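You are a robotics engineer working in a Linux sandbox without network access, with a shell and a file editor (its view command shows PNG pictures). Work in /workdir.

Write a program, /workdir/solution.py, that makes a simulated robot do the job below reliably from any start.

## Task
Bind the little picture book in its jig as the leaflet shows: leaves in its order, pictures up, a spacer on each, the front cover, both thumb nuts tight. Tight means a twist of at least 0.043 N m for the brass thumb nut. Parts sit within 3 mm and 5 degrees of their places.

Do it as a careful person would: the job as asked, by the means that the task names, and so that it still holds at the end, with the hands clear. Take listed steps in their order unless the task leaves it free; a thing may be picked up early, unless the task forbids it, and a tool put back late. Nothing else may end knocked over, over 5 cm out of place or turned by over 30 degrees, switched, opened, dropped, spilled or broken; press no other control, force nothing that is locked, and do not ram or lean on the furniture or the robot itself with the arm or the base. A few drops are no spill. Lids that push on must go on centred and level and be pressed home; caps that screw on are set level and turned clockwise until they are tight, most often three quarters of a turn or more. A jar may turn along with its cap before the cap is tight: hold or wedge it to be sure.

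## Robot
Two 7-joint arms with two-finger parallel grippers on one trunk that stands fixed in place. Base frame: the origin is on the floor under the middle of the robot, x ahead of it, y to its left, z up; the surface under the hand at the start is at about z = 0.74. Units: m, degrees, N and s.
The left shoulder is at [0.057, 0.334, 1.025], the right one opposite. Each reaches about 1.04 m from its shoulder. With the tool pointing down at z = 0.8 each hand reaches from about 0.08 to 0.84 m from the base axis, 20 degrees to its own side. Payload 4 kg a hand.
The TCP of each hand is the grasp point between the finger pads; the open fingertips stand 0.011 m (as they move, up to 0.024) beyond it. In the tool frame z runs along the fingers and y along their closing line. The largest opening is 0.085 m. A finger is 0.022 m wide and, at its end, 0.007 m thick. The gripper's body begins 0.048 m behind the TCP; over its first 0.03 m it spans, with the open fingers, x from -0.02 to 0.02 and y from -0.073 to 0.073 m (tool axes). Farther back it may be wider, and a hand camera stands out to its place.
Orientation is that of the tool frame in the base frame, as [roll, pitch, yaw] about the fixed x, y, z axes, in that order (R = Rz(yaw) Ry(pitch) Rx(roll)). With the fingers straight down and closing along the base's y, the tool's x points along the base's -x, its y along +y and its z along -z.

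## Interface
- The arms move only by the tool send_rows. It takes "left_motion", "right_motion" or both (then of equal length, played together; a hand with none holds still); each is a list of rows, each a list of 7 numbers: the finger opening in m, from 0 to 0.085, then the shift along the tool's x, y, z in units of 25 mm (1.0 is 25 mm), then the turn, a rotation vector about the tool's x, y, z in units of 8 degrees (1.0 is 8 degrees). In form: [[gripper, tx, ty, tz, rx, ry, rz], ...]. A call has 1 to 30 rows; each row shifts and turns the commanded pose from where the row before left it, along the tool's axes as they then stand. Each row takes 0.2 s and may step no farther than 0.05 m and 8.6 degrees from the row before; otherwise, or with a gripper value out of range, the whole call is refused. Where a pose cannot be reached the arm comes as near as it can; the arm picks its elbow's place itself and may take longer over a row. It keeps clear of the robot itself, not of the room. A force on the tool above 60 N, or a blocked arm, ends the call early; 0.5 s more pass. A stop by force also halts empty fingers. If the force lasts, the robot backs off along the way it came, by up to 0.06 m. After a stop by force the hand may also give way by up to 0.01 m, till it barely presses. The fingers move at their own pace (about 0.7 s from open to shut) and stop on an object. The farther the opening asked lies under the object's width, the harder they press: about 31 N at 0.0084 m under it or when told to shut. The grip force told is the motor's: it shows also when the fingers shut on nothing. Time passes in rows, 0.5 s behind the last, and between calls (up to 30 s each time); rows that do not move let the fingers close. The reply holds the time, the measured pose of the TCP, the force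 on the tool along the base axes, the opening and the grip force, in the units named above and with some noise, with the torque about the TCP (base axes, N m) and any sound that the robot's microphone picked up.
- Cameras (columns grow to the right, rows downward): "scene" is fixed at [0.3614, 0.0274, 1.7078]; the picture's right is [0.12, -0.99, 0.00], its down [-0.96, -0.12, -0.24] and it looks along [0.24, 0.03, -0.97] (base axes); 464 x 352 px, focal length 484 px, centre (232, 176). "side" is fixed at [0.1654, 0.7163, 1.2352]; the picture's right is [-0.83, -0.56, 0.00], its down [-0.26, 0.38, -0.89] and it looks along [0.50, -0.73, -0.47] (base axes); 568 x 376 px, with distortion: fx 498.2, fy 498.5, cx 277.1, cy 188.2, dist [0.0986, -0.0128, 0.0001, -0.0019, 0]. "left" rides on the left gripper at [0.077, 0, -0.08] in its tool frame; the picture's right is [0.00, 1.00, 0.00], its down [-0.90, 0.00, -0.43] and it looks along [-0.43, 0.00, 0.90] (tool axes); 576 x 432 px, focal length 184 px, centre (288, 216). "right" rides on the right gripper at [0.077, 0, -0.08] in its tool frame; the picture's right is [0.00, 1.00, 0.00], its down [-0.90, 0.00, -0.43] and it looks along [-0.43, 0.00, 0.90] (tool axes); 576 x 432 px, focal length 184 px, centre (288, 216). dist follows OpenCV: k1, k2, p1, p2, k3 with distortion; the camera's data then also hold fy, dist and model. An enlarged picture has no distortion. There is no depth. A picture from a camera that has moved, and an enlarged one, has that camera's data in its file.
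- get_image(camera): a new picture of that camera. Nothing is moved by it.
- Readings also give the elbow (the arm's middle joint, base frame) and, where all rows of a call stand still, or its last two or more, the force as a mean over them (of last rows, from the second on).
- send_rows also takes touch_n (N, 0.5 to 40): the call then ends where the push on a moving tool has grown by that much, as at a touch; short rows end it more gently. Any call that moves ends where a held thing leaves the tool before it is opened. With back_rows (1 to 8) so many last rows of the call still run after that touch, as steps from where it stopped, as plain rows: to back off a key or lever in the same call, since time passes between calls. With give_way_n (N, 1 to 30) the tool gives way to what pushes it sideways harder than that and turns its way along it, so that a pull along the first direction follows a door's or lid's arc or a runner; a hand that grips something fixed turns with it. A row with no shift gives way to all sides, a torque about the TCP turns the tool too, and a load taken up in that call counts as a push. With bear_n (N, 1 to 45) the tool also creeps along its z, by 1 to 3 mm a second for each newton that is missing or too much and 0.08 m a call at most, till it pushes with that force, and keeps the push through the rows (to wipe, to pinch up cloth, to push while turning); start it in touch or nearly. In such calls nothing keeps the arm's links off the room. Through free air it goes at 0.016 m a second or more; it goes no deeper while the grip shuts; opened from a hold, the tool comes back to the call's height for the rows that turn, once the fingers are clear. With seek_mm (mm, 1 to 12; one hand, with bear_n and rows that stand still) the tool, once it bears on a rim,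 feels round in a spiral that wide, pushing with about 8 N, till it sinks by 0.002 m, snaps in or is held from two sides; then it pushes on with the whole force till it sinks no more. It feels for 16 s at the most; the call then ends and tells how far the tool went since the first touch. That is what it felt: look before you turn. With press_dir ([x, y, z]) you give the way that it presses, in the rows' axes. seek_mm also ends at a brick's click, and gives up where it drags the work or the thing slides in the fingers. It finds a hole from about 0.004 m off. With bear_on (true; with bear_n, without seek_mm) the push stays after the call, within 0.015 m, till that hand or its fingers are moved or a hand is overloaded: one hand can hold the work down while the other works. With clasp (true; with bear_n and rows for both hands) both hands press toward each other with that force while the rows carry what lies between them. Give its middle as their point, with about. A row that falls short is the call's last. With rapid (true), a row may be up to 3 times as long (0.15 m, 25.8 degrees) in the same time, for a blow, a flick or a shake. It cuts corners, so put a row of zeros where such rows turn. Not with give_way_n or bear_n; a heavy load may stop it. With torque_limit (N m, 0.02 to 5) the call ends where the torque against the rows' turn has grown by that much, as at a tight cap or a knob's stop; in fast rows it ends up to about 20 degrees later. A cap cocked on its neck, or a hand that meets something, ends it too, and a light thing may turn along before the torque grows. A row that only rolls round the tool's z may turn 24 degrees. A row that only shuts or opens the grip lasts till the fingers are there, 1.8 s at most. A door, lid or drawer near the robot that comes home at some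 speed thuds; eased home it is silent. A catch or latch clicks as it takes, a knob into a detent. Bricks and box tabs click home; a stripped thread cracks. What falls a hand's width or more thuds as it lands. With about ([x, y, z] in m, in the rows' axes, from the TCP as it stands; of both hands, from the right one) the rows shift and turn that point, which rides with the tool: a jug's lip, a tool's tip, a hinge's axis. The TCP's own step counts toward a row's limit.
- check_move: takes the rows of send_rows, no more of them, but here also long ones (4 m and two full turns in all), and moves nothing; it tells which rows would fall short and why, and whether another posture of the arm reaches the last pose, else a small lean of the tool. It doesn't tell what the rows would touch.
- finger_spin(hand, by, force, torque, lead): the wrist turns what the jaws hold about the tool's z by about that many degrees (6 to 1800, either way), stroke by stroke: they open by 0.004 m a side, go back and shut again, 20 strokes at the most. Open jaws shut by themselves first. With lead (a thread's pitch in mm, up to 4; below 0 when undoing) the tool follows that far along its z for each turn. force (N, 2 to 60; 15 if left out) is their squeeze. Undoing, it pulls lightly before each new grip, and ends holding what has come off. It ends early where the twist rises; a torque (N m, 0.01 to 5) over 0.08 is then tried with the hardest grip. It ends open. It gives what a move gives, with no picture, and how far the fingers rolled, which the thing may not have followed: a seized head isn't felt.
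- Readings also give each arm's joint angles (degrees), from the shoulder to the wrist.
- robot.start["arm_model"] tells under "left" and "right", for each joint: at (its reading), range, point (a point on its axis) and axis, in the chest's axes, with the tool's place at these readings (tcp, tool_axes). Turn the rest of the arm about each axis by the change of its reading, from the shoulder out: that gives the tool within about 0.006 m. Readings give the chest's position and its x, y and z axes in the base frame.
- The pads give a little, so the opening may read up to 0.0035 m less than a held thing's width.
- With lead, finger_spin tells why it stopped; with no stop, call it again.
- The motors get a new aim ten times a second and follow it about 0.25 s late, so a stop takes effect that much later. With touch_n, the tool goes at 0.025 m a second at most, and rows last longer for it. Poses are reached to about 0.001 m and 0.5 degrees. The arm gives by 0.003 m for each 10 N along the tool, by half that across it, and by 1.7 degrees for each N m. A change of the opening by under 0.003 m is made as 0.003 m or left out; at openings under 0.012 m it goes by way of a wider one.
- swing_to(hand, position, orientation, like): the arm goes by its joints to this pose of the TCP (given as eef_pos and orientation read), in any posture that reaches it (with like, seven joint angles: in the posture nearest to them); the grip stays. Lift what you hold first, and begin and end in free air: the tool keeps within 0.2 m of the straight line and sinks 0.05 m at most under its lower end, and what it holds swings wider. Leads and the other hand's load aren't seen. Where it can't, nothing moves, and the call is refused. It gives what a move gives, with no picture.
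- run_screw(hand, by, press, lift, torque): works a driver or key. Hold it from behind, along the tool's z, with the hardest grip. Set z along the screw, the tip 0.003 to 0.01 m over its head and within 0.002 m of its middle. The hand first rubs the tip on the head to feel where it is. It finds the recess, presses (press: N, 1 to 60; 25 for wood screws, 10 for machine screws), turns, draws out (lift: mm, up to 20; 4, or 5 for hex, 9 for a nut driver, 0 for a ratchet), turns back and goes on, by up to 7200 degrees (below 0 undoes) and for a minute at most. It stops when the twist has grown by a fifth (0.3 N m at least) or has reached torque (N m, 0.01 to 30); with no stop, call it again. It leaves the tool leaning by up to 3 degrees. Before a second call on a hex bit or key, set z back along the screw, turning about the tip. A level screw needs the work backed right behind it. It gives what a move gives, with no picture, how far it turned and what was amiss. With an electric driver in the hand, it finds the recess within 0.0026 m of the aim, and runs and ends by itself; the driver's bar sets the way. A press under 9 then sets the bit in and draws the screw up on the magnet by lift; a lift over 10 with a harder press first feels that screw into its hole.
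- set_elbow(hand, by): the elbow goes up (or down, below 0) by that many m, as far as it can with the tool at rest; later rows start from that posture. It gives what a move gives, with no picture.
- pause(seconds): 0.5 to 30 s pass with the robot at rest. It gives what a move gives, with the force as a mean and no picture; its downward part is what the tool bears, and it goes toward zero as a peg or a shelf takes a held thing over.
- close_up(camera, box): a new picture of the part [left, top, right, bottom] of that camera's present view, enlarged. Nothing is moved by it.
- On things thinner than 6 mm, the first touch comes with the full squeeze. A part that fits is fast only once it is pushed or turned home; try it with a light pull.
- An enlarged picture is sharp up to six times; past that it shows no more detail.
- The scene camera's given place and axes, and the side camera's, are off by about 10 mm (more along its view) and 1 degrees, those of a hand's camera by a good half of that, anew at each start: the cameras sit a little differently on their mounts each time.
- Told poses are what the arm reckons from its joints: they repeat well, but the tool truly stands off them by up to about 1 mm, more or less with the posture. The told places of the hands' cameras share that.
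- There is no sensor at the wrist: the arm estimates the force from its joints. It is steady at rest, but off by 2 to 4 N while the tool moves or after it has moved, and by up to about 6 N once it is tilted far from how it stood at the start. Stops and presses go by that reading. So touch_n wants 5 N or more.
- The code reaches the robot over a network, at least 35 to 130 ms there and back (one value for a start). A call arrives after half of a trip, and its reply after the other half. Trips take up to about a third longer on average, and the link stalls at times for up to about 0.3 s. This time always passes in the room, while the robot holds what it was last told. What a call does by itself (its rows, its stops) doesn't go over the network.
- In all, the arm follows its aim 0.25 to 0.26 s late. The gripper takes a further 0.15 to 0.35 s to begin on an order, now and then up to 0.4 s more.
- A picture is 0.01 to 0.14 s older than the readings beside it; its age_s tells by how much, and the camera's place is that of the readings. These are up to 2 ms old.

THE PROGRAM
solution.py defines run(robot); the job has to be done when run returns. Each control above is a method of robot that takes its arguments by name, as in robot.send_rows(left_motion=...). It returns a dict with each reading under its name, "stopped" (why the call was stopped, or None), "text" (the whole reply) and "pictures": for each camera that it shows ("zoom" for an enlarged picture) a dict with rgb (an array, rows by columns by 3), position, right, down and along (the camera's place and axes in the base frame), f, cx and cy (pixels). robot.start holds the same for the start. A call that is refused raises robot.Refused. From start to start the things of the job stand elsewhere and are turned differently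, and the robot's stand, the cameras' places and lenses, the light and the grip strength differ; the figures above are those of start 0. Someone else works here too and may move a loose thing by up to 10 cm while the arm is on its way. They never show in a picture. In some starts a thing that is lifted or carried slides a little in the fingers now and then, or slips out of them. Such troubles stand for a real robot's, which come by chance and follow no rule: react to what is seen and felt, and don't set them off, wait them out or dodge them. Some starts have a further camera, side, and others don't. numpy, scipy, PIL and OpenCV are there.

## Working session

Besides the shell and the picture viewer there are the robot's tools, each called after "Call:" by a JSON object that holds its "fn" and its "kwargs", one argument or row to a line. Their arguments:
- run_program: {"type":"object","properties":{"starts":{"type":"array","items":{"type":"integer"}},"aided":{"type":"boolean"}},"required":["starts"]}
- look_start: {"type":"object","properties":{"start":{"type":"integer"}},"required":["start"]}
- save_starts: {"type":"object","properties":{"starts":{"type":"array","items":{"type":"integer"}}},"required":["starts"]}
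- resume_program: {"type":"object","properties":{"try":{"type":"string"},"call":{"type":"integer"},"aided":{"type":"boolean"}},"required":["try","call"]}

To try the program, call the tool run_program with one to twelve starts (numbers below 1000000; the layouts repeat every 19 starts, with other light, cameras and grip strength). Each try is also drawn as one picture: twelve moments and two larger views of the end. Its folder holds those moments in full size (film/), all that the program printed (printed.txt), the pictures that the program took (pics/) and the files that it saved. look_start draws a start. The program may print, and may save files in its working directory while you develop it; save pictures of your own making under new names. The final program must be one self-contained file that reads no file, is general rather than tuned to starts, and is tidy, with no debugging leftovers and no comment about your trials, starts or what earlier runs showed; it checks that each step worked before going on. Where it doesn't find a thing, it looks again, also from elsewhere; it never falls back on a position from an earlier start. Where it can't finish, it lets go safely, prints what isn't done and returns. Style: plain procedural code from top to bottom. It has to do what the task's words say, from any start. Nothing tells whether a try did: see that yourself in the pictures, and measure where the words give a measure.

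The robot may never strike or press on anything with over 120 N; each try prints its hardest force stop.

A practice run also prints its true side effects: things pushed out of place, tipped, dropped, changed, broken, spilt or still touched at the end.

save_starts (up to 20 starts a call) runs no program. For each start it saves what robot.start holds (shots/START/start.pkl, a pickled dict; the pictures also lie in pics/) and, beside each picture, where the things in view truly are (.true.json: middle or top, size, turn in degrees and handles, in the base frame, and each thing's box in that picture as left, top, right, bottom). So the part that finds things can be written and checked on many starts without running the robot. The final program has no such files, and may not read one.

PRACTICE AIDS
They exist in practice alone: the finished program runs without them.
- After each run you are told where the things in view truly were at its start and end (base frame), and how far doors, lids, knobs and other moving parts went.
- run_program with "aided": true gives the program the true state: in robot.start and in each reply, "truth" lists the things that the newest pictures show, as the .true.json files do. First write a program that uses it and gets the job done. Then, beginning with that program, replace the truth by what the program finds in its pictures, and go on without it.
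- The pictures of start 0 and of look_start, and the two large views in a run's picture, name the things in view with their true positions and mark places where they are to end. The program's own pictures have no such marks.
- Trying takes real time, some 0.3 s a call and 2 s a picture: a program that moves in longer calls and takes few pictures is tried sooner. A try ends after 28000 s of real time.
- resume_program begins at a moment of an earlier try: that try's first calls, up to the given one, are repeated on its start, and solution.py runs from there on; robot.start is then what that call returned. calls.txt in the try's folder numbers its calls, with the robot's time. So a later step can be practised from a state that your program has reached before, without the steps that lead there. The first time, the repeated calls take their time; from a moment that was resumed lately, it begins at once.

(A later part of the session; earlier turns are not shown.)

View /tmp/m.png

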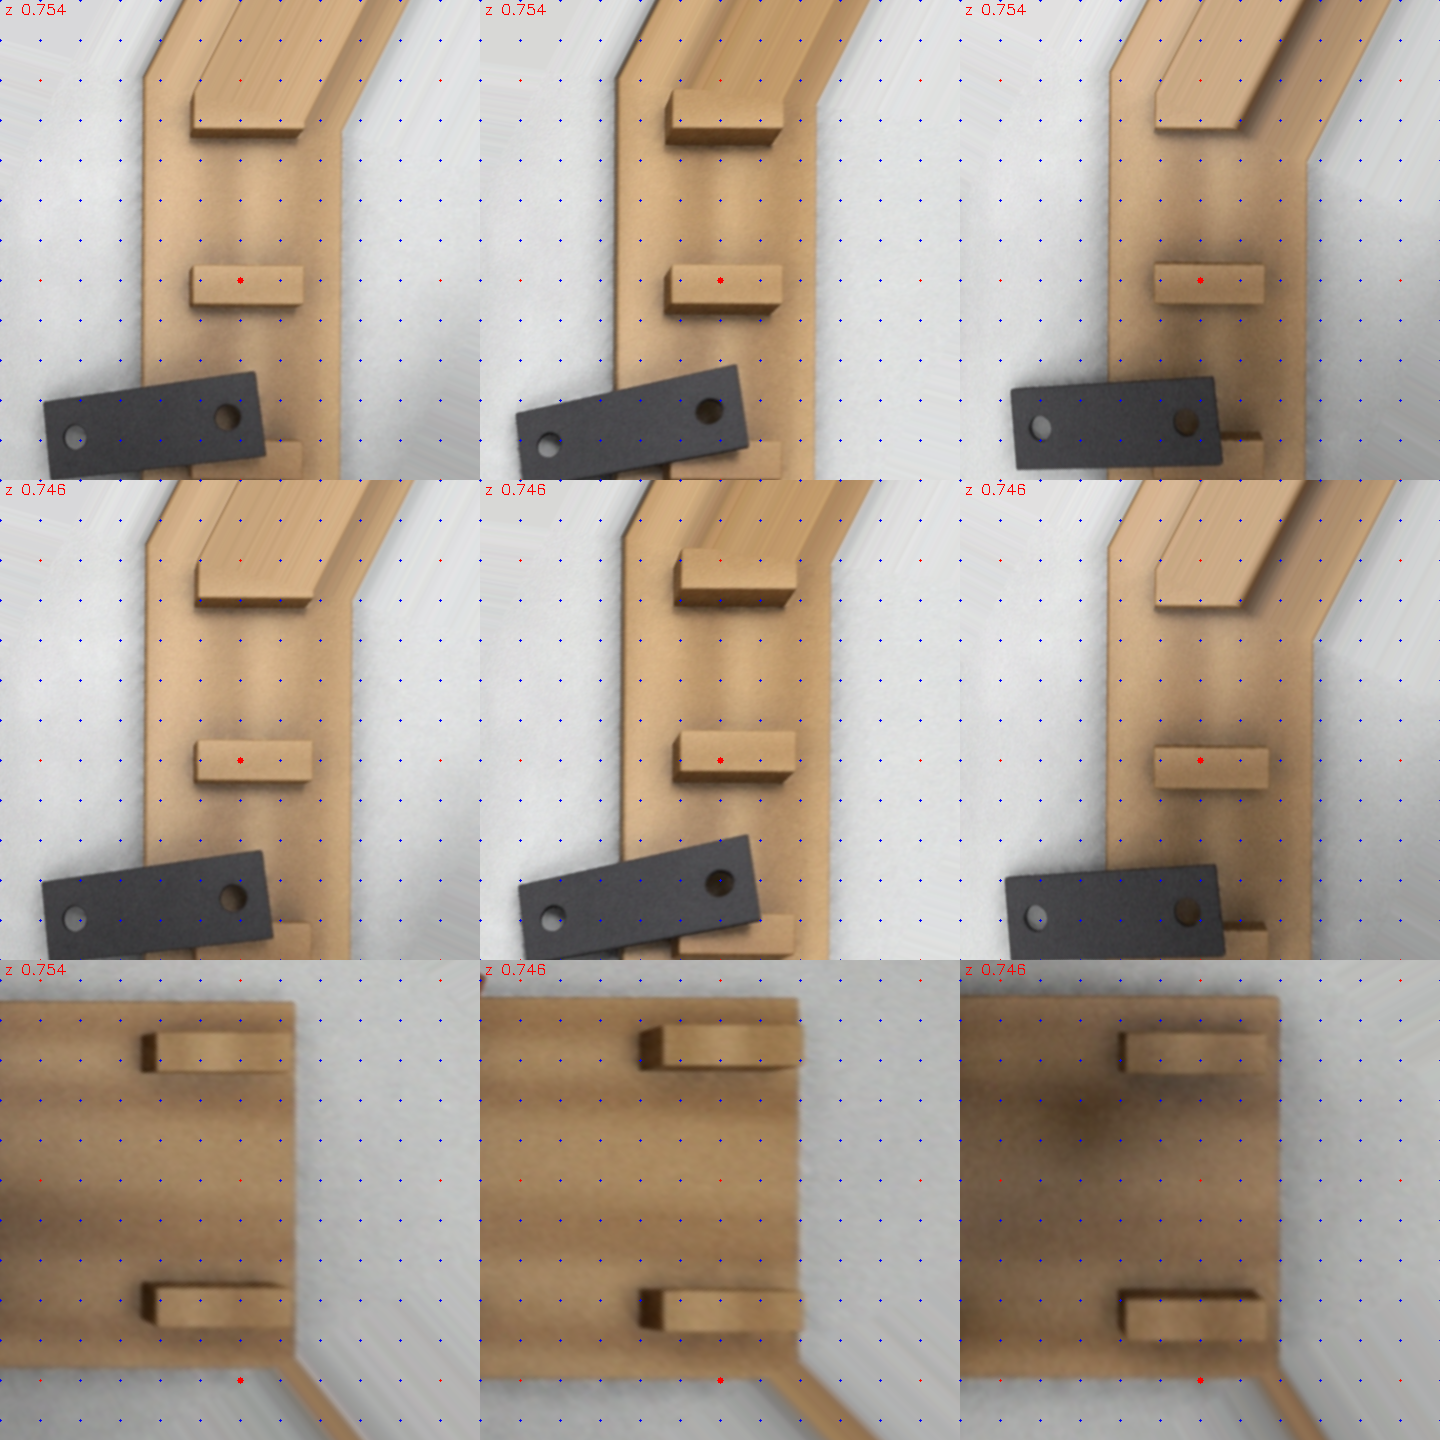

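```bash
cd /workdir && awk '{n=substr($2,2)+0} n>=298 && n<=362' runs/034_start36/log.txt | cut -c1-200 | head -70; grep -B4 "falls short" runs/034_start36/log.txt | tail -12 | cut -c1-200
```

```text
 337.0 #298 fit126 examine blue q 0.94 n 958 (515.2 144.3 754.2|0.1 0.2 166.8) d (-0.0 -0.1 0.1|0.5 -0.1 -0.1)
 337.0 #298 PLAN blue (-24, 0, 0) left (-24.0 -0.0 17.3|180.0 0.0 180.0) True
 338.4 #299   mv l 3 (539.6 139.7 825.0|179.8 -0.1 -13.3) err [ 1.04  0.83 -0.69] F [-1.4, -0.4, -0.4] w 0.0633 0.1  
 339.1 #300   mv l 1 (538.5 139.3 816.4|180.0 -0.2 -13.4) err [-0.06  0.43 -0.2 ] F [-0.6, -0.5, 1.0] w 0.0633 0.1  
 339.1 #301 fit127 pick_flat blue q 1.00 n 336 (515.4 144.2 753.9|-0.0 0.1 166.8) d (-0.1 0.1 -0.4|-0.1 -0.1 0.0)
 340.0 #302   mv l 1 (539.0 139.4 793.4|180.0 -0.2 -13.4) err [0.31 0.65 0.21] F [0.1, 0.1, 0.6] w 0.0633 0.1  
 341.1 #303   mv l 3 (539.2 139.0 784.7|180.0 -0.2 -13.4) err [ 0.51  0.25 -0.49] F [-0.5, 0.4, -0.1] w 0.0633 0.0  
 342.7 #304   mv l 5 (538.9 138.4 771.0|180.0 -0.2 -13.0) err [ 0.66 -0.12 -0.64] F [-1.3, 0.5, 0.6] w 0.0633 0.0 {'touch_n': 6} 
 344.0 #305   mv l 2 (538.6 138.5 772.0|180.0 -0.1 -12.9) err [ 0.29 -0.01  0.43] F [-1.0, 0.5, 0.7] w 0.0559 19.7  
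 345.2 #306   mv l 3 (538.4 138.6 791.7|180.0 -0.2 -12.9) err [0.06 0.09 0.09] F [-0.5, 0.2, -1.8] w 0.0559 19.3  
 345.2 #307 fit128 in_hand blue q 0.97 n 297 (515.1 143.8 773.8|0.2 0.1 167.2) d (-0.2 0.2 0.3|0.2 0.0 0.4)
 346.2 #308   mv l 2 (538.2 139.1 824.8|180.0 -0.1 -12.9) err [-0.14  0.58 -0.86] F [-1.8, -0.7, -1.1] w 0.0559 19.5  
 348.9 #309   mv l 10 (610.9 14.2 825.7|-179.5 -0.1 -90.1) err [-0.15  0.66 -0.  ] F [-1.0, 0.7, 0.2] w 0.0559 19.0  
 349.6 #310   mv l 1 (611.5 13.8 819.2|-179.5 -0.2 -90.1) err [0.45 0.26 0.11] F [-0.7, 0.1, 1.1] w 0.0559 18.8  
 349.6 #311 fit129 in_hand blue q 0.97 n 298 (611.4 37.4 801.2|0.1 0.1 90.0) d (0.0 0.1 0.0|0.3 -0.1 -0.0) jig: (0.1 -0.3 38.3|0.1 0.1 0.2)
 349.6 #312 fit130 measure_jig jig q 0.62 n 66 (610.5 37.5 762.9|0.0 -0.0 89.9) d (0.2 0.6 -0.0|0.0 -0.0 0.1)
 350.7 #313   mv l 1 (610.4 14.2 819.0|-179.6 -0.2 -90.1) err [-0.04  0.46 -0.04] F [-0.7, -0.7, -0.4] w 0.0559 18.7  
 351.8 #314   mv l 3 (610.0 13.8 813.3|-179.6 -0.2 -90.1) err [-0.44  0.06  0.76] F [-0.2, -0.4, 2.3] w 0.0559 19.1  
 353.1 #315   mv l 11 (610.2 13.9 812.1|-179.6 -0.3 -90.1) err [-0.63  0.21 29.57] F [-0.4, -0.4, 0.5] w 0.0559 19.3 {'touch_n': 6} stopped in row 3 (left hand): the force on the tool changed by as mu
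 353.1 #316 fit131 in_hand blue q 0.93 n 287 (610.3 37.8 795.3|0.0 -2.7 90.0) d (0.1 -0.0 1.3|-0.0 -2.8 -0.0) jig: (0.3 0.1 32.4|0.0 -2.7 0.1)
 353.9 #317   mv l 1 (610.4 13.9 826.8|-179.5 -0.3 -90.0) err [0.2 0.  1. ] F [-0.4, -1.7, -1.1] w 0.0559 18.8  
 354.6 #318   mv l 1 (610.8 13.4 827.2|-179.5 -2.7 -90.5) err [ 0.34 -1.06  0.91] F [-0.4, -1.2, -0.1] w 0.0559 19.3  
 355.4 #319   mv l 1 (610.5 14.5 819.1|-179.5 -2.8 -90.4) err [0.04 0.04 0.24] F [-0.9, -0.7, -0.3] w 0.0559 19.4  
 355.4 #320 fit132 in_hand blue q 0.99 n 307 (610.7 37.8 801.6|0.1 -0.2 89.7) d (-0.1 0.0 0.1|0.1 -0.1 0.0) jig: (0.3 -0.2 38.7|0.1 -0.2 -0.2)
 355.4 #321 fit133 measure_jig jig q 0.79 n 119 (610.2 37.8 762.3|0.0 -0.1 89.9) d (0.3 0.2 -0.6|0.0 -0.1 0.0)
 356.3 #322   mv l 1 (610.8 14.8 818.6|-179.5 -2.8 -90.3) err [ 0.57 -0.01  0.41] F [-1.2, -0.7, 0.0] w 0.0559 19.2  
 357.4 #323   mv l 3 (610.6 14.4 812.8|-179.5 -2.7 -90.3) err [ 0.37 -0.41  1.11] F [-1.8, -1.0, 1.2] w 0.0559 19.5  
 358.7 #324   mv l 11 (610.8 14.6 811.7|-179.5 -2.6 -90.3) err [ 0.9  -0.57 29.98] F [-0.7, -0.7, -0.1] w 0.0559 19.3 {'touch_n': 6} stopped in row 4 (left hand): the force on the tool changed by as m
 358.7 #325 fit134 in_hand blue q 0.98 n 306 (610.9 37.9 795.4|0.1 -3.1 89.7) d (0.1 0.0 1.4|0.0 -2.7 -0.0) jig: (0.0 -0.6 33.2|0.1 -3.1 -0.1)
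 359.5 #326   mv l 1 (610.4 14.6 825.9|-179.4 -2.6 -90.3) err [-0.4   0.   -0.34] F [0.9, -0.4, -1.3] w 0.0559 19.3  
 360.3 #327   mv l 1 (609.5 16.0 827.5|-179.0 -5.9 -90.3) err [-0.74  0.48  0.74] F [-1.7, -1.0, 0.5] w 0.0559 19.7  
 361.0 #328   mv l 1 (610.2 15.9 817.8|-179.0 -5.9 -90.3) err [-0.04  0.38 -0.1 ] F [-1.3, -0.2, 1.2] w 0.0559 19.3  
 361.0 #329 fit135 in_hand blue q 0.98 n 305 (610.2 38.1 800.3|-0.5 0.2 89.8) d (0.0 0.0 0.0|-0.1 -0.0 -0.0) jig: (0.3 0.1 38.0|-0.5 0.2 -0.1)
 361.0 #330 fit136 measure_jig jig q 0.79 n 119 (609.9 37.6 761.9|0.0 -0.1 89.9) d (-0.2 0.3 -0.3|0.0 -0.1 -0.0)
 362.0 #331   mv l 1 (608.9 15.1 817.1|-179.5 -5.7 -90.3) err [-1.08 -0.93 -0.46] F [-0.8, -0.3, 0.8] w 0.0559 19.0  
 363.2 #332   mv l 3 (609.9 16.2 812.5|-179.4 -5.6 -90.2) err [-0.08  0.17  1.44] F [-2.0, -0.3, 3.6] w 0.0559 19.3  
 365.0 #333   mv l 10 (610.7 16.4 801.7|-179.3 -5.7 -90.2) err [ 0.65  0.53 20.43] F [-1.9, 0.5, 2.5] w 0.0559 19.1 {'touch_n': 6} stopped in row 7 (left hand): the force on the tool changed by as muc
 365.0 #334 fit137 in_hand blue q 0.87 n 227 (610.7 38.9 791.6|-0.0 -13.9 90.0) d (0.1 0.1 7.4|0.2 -13.9 0.1) jig: (1.2 -0.7 29.6|-0.0 -13.9 0.1)
 366.2 #335   mv l 2 (609.8 16.5 836.7|-179.3 -5.7 -90.3) err [-0.9   0.1  -0.37] F [-1.3, -1.1, -1.2] w 0.0559 19.1  
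 367.3 #336   mv l 2 (608.9 18.4 827.9|-179.4 -19.7 -90.2) err [-1.06  0.1  -0.24] F [-0.7, -0.4, 0.2] w 0.0559 18.9  
 368.1 #337   mv l 1 (609.7 18.3 814.8|-179.4 -19.6 -90.2) err [-0.26  0.   -0.46] F [-0.3, -0.6, 0.4] w 0.0559 19.0  
 368.1 #338 fit138 in_hand blue q 1.00 n 298 (609.7 37.4 801.1|0.2 -1.7 89.9) d (-0.3 -0.1 1.6|0.0 -1.7 -0.1) jig: (-0.3 0.2 39.2|0.2 -1.7 0.0)
 368.1 #339 fit139 measure_jig jig q 0.00 n 0 (609.9 37.6 761.9|0.0 0.0 89.9) d (0.0 0.0 0.0|0.0 0.0 0.0)
 369.0 #340   mv l 1 (608.9 18.7 827.8|-179.4 -19.6 -90.3) err [-1.04  0.4  -0.34] F [-0.4, -0.5, -1.7] w 0.0559 19.3  
 369.9 #341   mv l 2 (609.7 49.0 829.1|-179.3 -21.1 -90.2) err [-0.27 -0.01  0.89] F [-1.7, -1.8, -1.0] w 0.0559 19.5  
 370.8 #342   mv l 1 (609.8 48.8 814.2|-179.2 -21.1 -90.3) err [-0.17 -0.21  0.02] F [-0.2, -1.1, 0.7] w 0.0559 19.6  
 370.8 #343 fit140 in_hand blue q 1.00 n 298 (609.5 67.6 800.0|0.1 -0.2 89.9) d (-0.0 0.0 -0.1|0.0 0.0 0.0) jig: (30.0 0.5 38.0|0.1 -0.2 0.0)
 370.8 #344 fit141 measure_jig jig q 0.81 n 136 (609.8 37.9 761.7|0.0 -0.0 89.9) d (0.2 0.2 -0.2|0.0 -0.0 -0.0)
 371.9 #345   mv l 2 (608.9 18.6 813.2|-179.3 -21.0 -90.2) err [-0.85  0.02 -0.82] F [-1.1, 0.9, -0.3] w 0.0559 19.1  
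 373.0 #346   mv l 3 (609.3 18.4 808.9|-179.4 -21.0 -90.2) err [-0.45 -0.18  1.38] F [-1.7, -0.6, 3.7] w 0.0559 19.6  
 374.9 #347   mv l 9 (610.1 18.1 797.2|-179.3 -21.2 -90.2) err [-0.05 -0.64 14.41] F [0.3, -0.7, 1.1] w 0.0559 19.7 {'touch_n': 6} stopped in row 7 (left hand): the force on the tool changed by as muc
 374.9 #348 fit142 in_hand blue q 0.87 n 208 (610.0 36.7 789.8|0.4 -13.9 90.0) d (0.1 0.0 6.7|0.2 -13.8 0.2) jig: (-1.2 -0.2 28.1|0.4 -13.9 0.2)
 376.0 #349   mv l 2 (609.8 18.0 834.7|-179.3 -21.1 -90.2) err [-0.3  -0.1   0.11] F [0.4, 0.5, -2.1] w 0.0559 19.5  
 377.1 #350   mv l 2 (608.7 21.9 828.2|-178.4 -35.0 -90.7) err [-0.97  0.39  0.28] F [-0.6, -0.8, -0.7] w 0.0559 18.9  
 377.8 #351   mv l 1 (609.3 22.2 811.8|-178.4 -34.9 -90.7) err [-0.37  0.69  0.23] F [0.4, -1.4, -0.1] w 0.0559 19.3  
 377.8 #352 fit143 in_hand blue q 1.00 n 263 (609.4 38.3 802.5|0.1 -2.1 90.1) d (-0.2 0.1 2.7|0.3 -1.9 0.1) jig: (0.4 0.3 40.8|0.1 -2.1 0.3)
 377.8 #353 fit144 measure_jig jig q 0.67 n 58 (609.8 38.1 761.6|0.0 -0.0 89.9) d (0.2 -0.1 -0.1|0.0 -0.0 0.0)
 378.7 #354   mv l 1 (608.7 22.8 809.5|-178.3 -36.9 -90.9) err [-0.4   0.65  0.21] F [0.4, -1.8, 0.4] w 0.0559 19.2  
 379.9 #355   mv l 3 (608.8 22.1 804.6|-178.3 -36.7 -90.9) err [-0.3  -0.05  1.81] F [-0.9, 0.0, 4.0] w 0.0559 19.9  
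 381.7 #356   mv l 7 (609.8 22.2 793.2|-178.3 -36.9 -90.9) err [ 0.42  0.01 10.96] F [-0.5, 0.5, 1.3] w 0.0559 19.0 {'touch_n': 6} stopped in row 6 (left hand): the force on the tool changed by as muc
 381.7 #357 fit145 in_hand blue q 0.44 n 103 (609.7 37.6 787.5|-0.0 -11.2 90.4) d (-0.5 0.2 3.9|0.0 -11.1 0.4) jig: (-0.4 0.2 26.0|-0.0 -11.2 0.5)
 381.7 #357 fit146 in_hand blue q 1.00 n 251 (609.6 37.3 793.2|0.2 -16.2 90.5) d (-0.8 0.2 9.6|0.3 -16.1 0.4) jig: (-0.8 0.2 31.7|0.2 -16.2 0.6)
 381.7 #357 PRINT Setback: the blue leaf has turned too far in the fingers
 381.7 #357 STATE e357
 382.8 #358   mv l 2 (608.9 22.4 830.7|-178.2 -36.7 -90.9) err [-0.9   0.2  -0.36] F [-0.6, -0.4, -2.6] w 0.0559 19.2  
 385.9 #359   mv l 11 (530.3 140.8 827.5|-177.9 -43.2 -14.7) err [0.04 0.14 0.31] F [0.4, 0.8, -0.4] w 0.0559 18.9  
 386.8 #360   mv l 2 (529.5 141.4 787.3|-178.0 -43.1 -14.7) err [-0.76  0.74 -1.11] F [0.9, 0.9, -0.1] w 0.0559 18.7  
 388.6 #361   mv l 6 (530.0 140.8 772.2|-177.9 -43.1 -14.7) err [-0.26  0.14 -0.71] F [0.0, 0.5, -1.3] w 0.0559 19.0 {'touch_n': 6} 
 389.9 #362   mv l 2 (530.0 140.8 772.2|-177.9 -43.1 -14.7) err [-0.24  0.13 -0.64] F [0.3, 0.4, -0.8] w 0.0665 0.0  
--
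 663.5 #604   mv l 2 (534.7 139.0 825.7|-179.7 0.0 -12.8) err [-0.47  0.03 -0.01] F [0.2, -0.1, -1.0] w 0.0559 19.4  
 665.7 #605   mv l 10 (586.1 53.1 825.7|-179.7 -0.2 -65.0) err [-24.94  39.82  -0.08] F [0.1, -0.6, -0.5] w 0.0559 18.9  
 666.5 #606   mv l 4 (586.5 54.1 825.2|-179.6 -0.2 -65.0) err [-24.54  40.82  -0.58] F [0.4, -0.4, -0.4] w 0.0559 18.8  
 667.2 #607   mv l 4 (586.6 54.2 825.3|-179.6 -0.2 -65.0) err [-24.44  40.92  -0.48] F [0.4, -0.6, -0.3] w 0.0559 18.7  
 667.2 #607 PRINT Setback: the left hand falls short of its aim
--
 715.4 #648   mv l 2 (534.4 139.8 824.9|-179.9 0.1 -12.6) err [-0.14 -0.18 -0.76] F [-0.3, 1.4, -0.7] w 0.0559 19.3  
 717.6 #649   mv l 10 (585.6 54.6 825.3|180.0 0.0 -64.9) err [-25.33  40.7   -0.4 ] F [0.3, -0.8, 1.0] w 0.0559 18.9  
 718.3 #650   mv l 4 (585.7 55.1 825.4|-179.9 0.0 -64.8) err [-25.23  41.2   -0.3 ] F [0.2, -0.2, 1.2] w 0.0559 18.7  
 719.1 #651   mv l 4 (585.8 55.1 825.5|-179.9 0.0 -64.8) err [-25.13  41.2   -0.2 ] F [0.3, -0.1, 1.1] w 0.0559 19.7  
 719.1 #651 PRINT Setback: the left hand falls short of its aim
```

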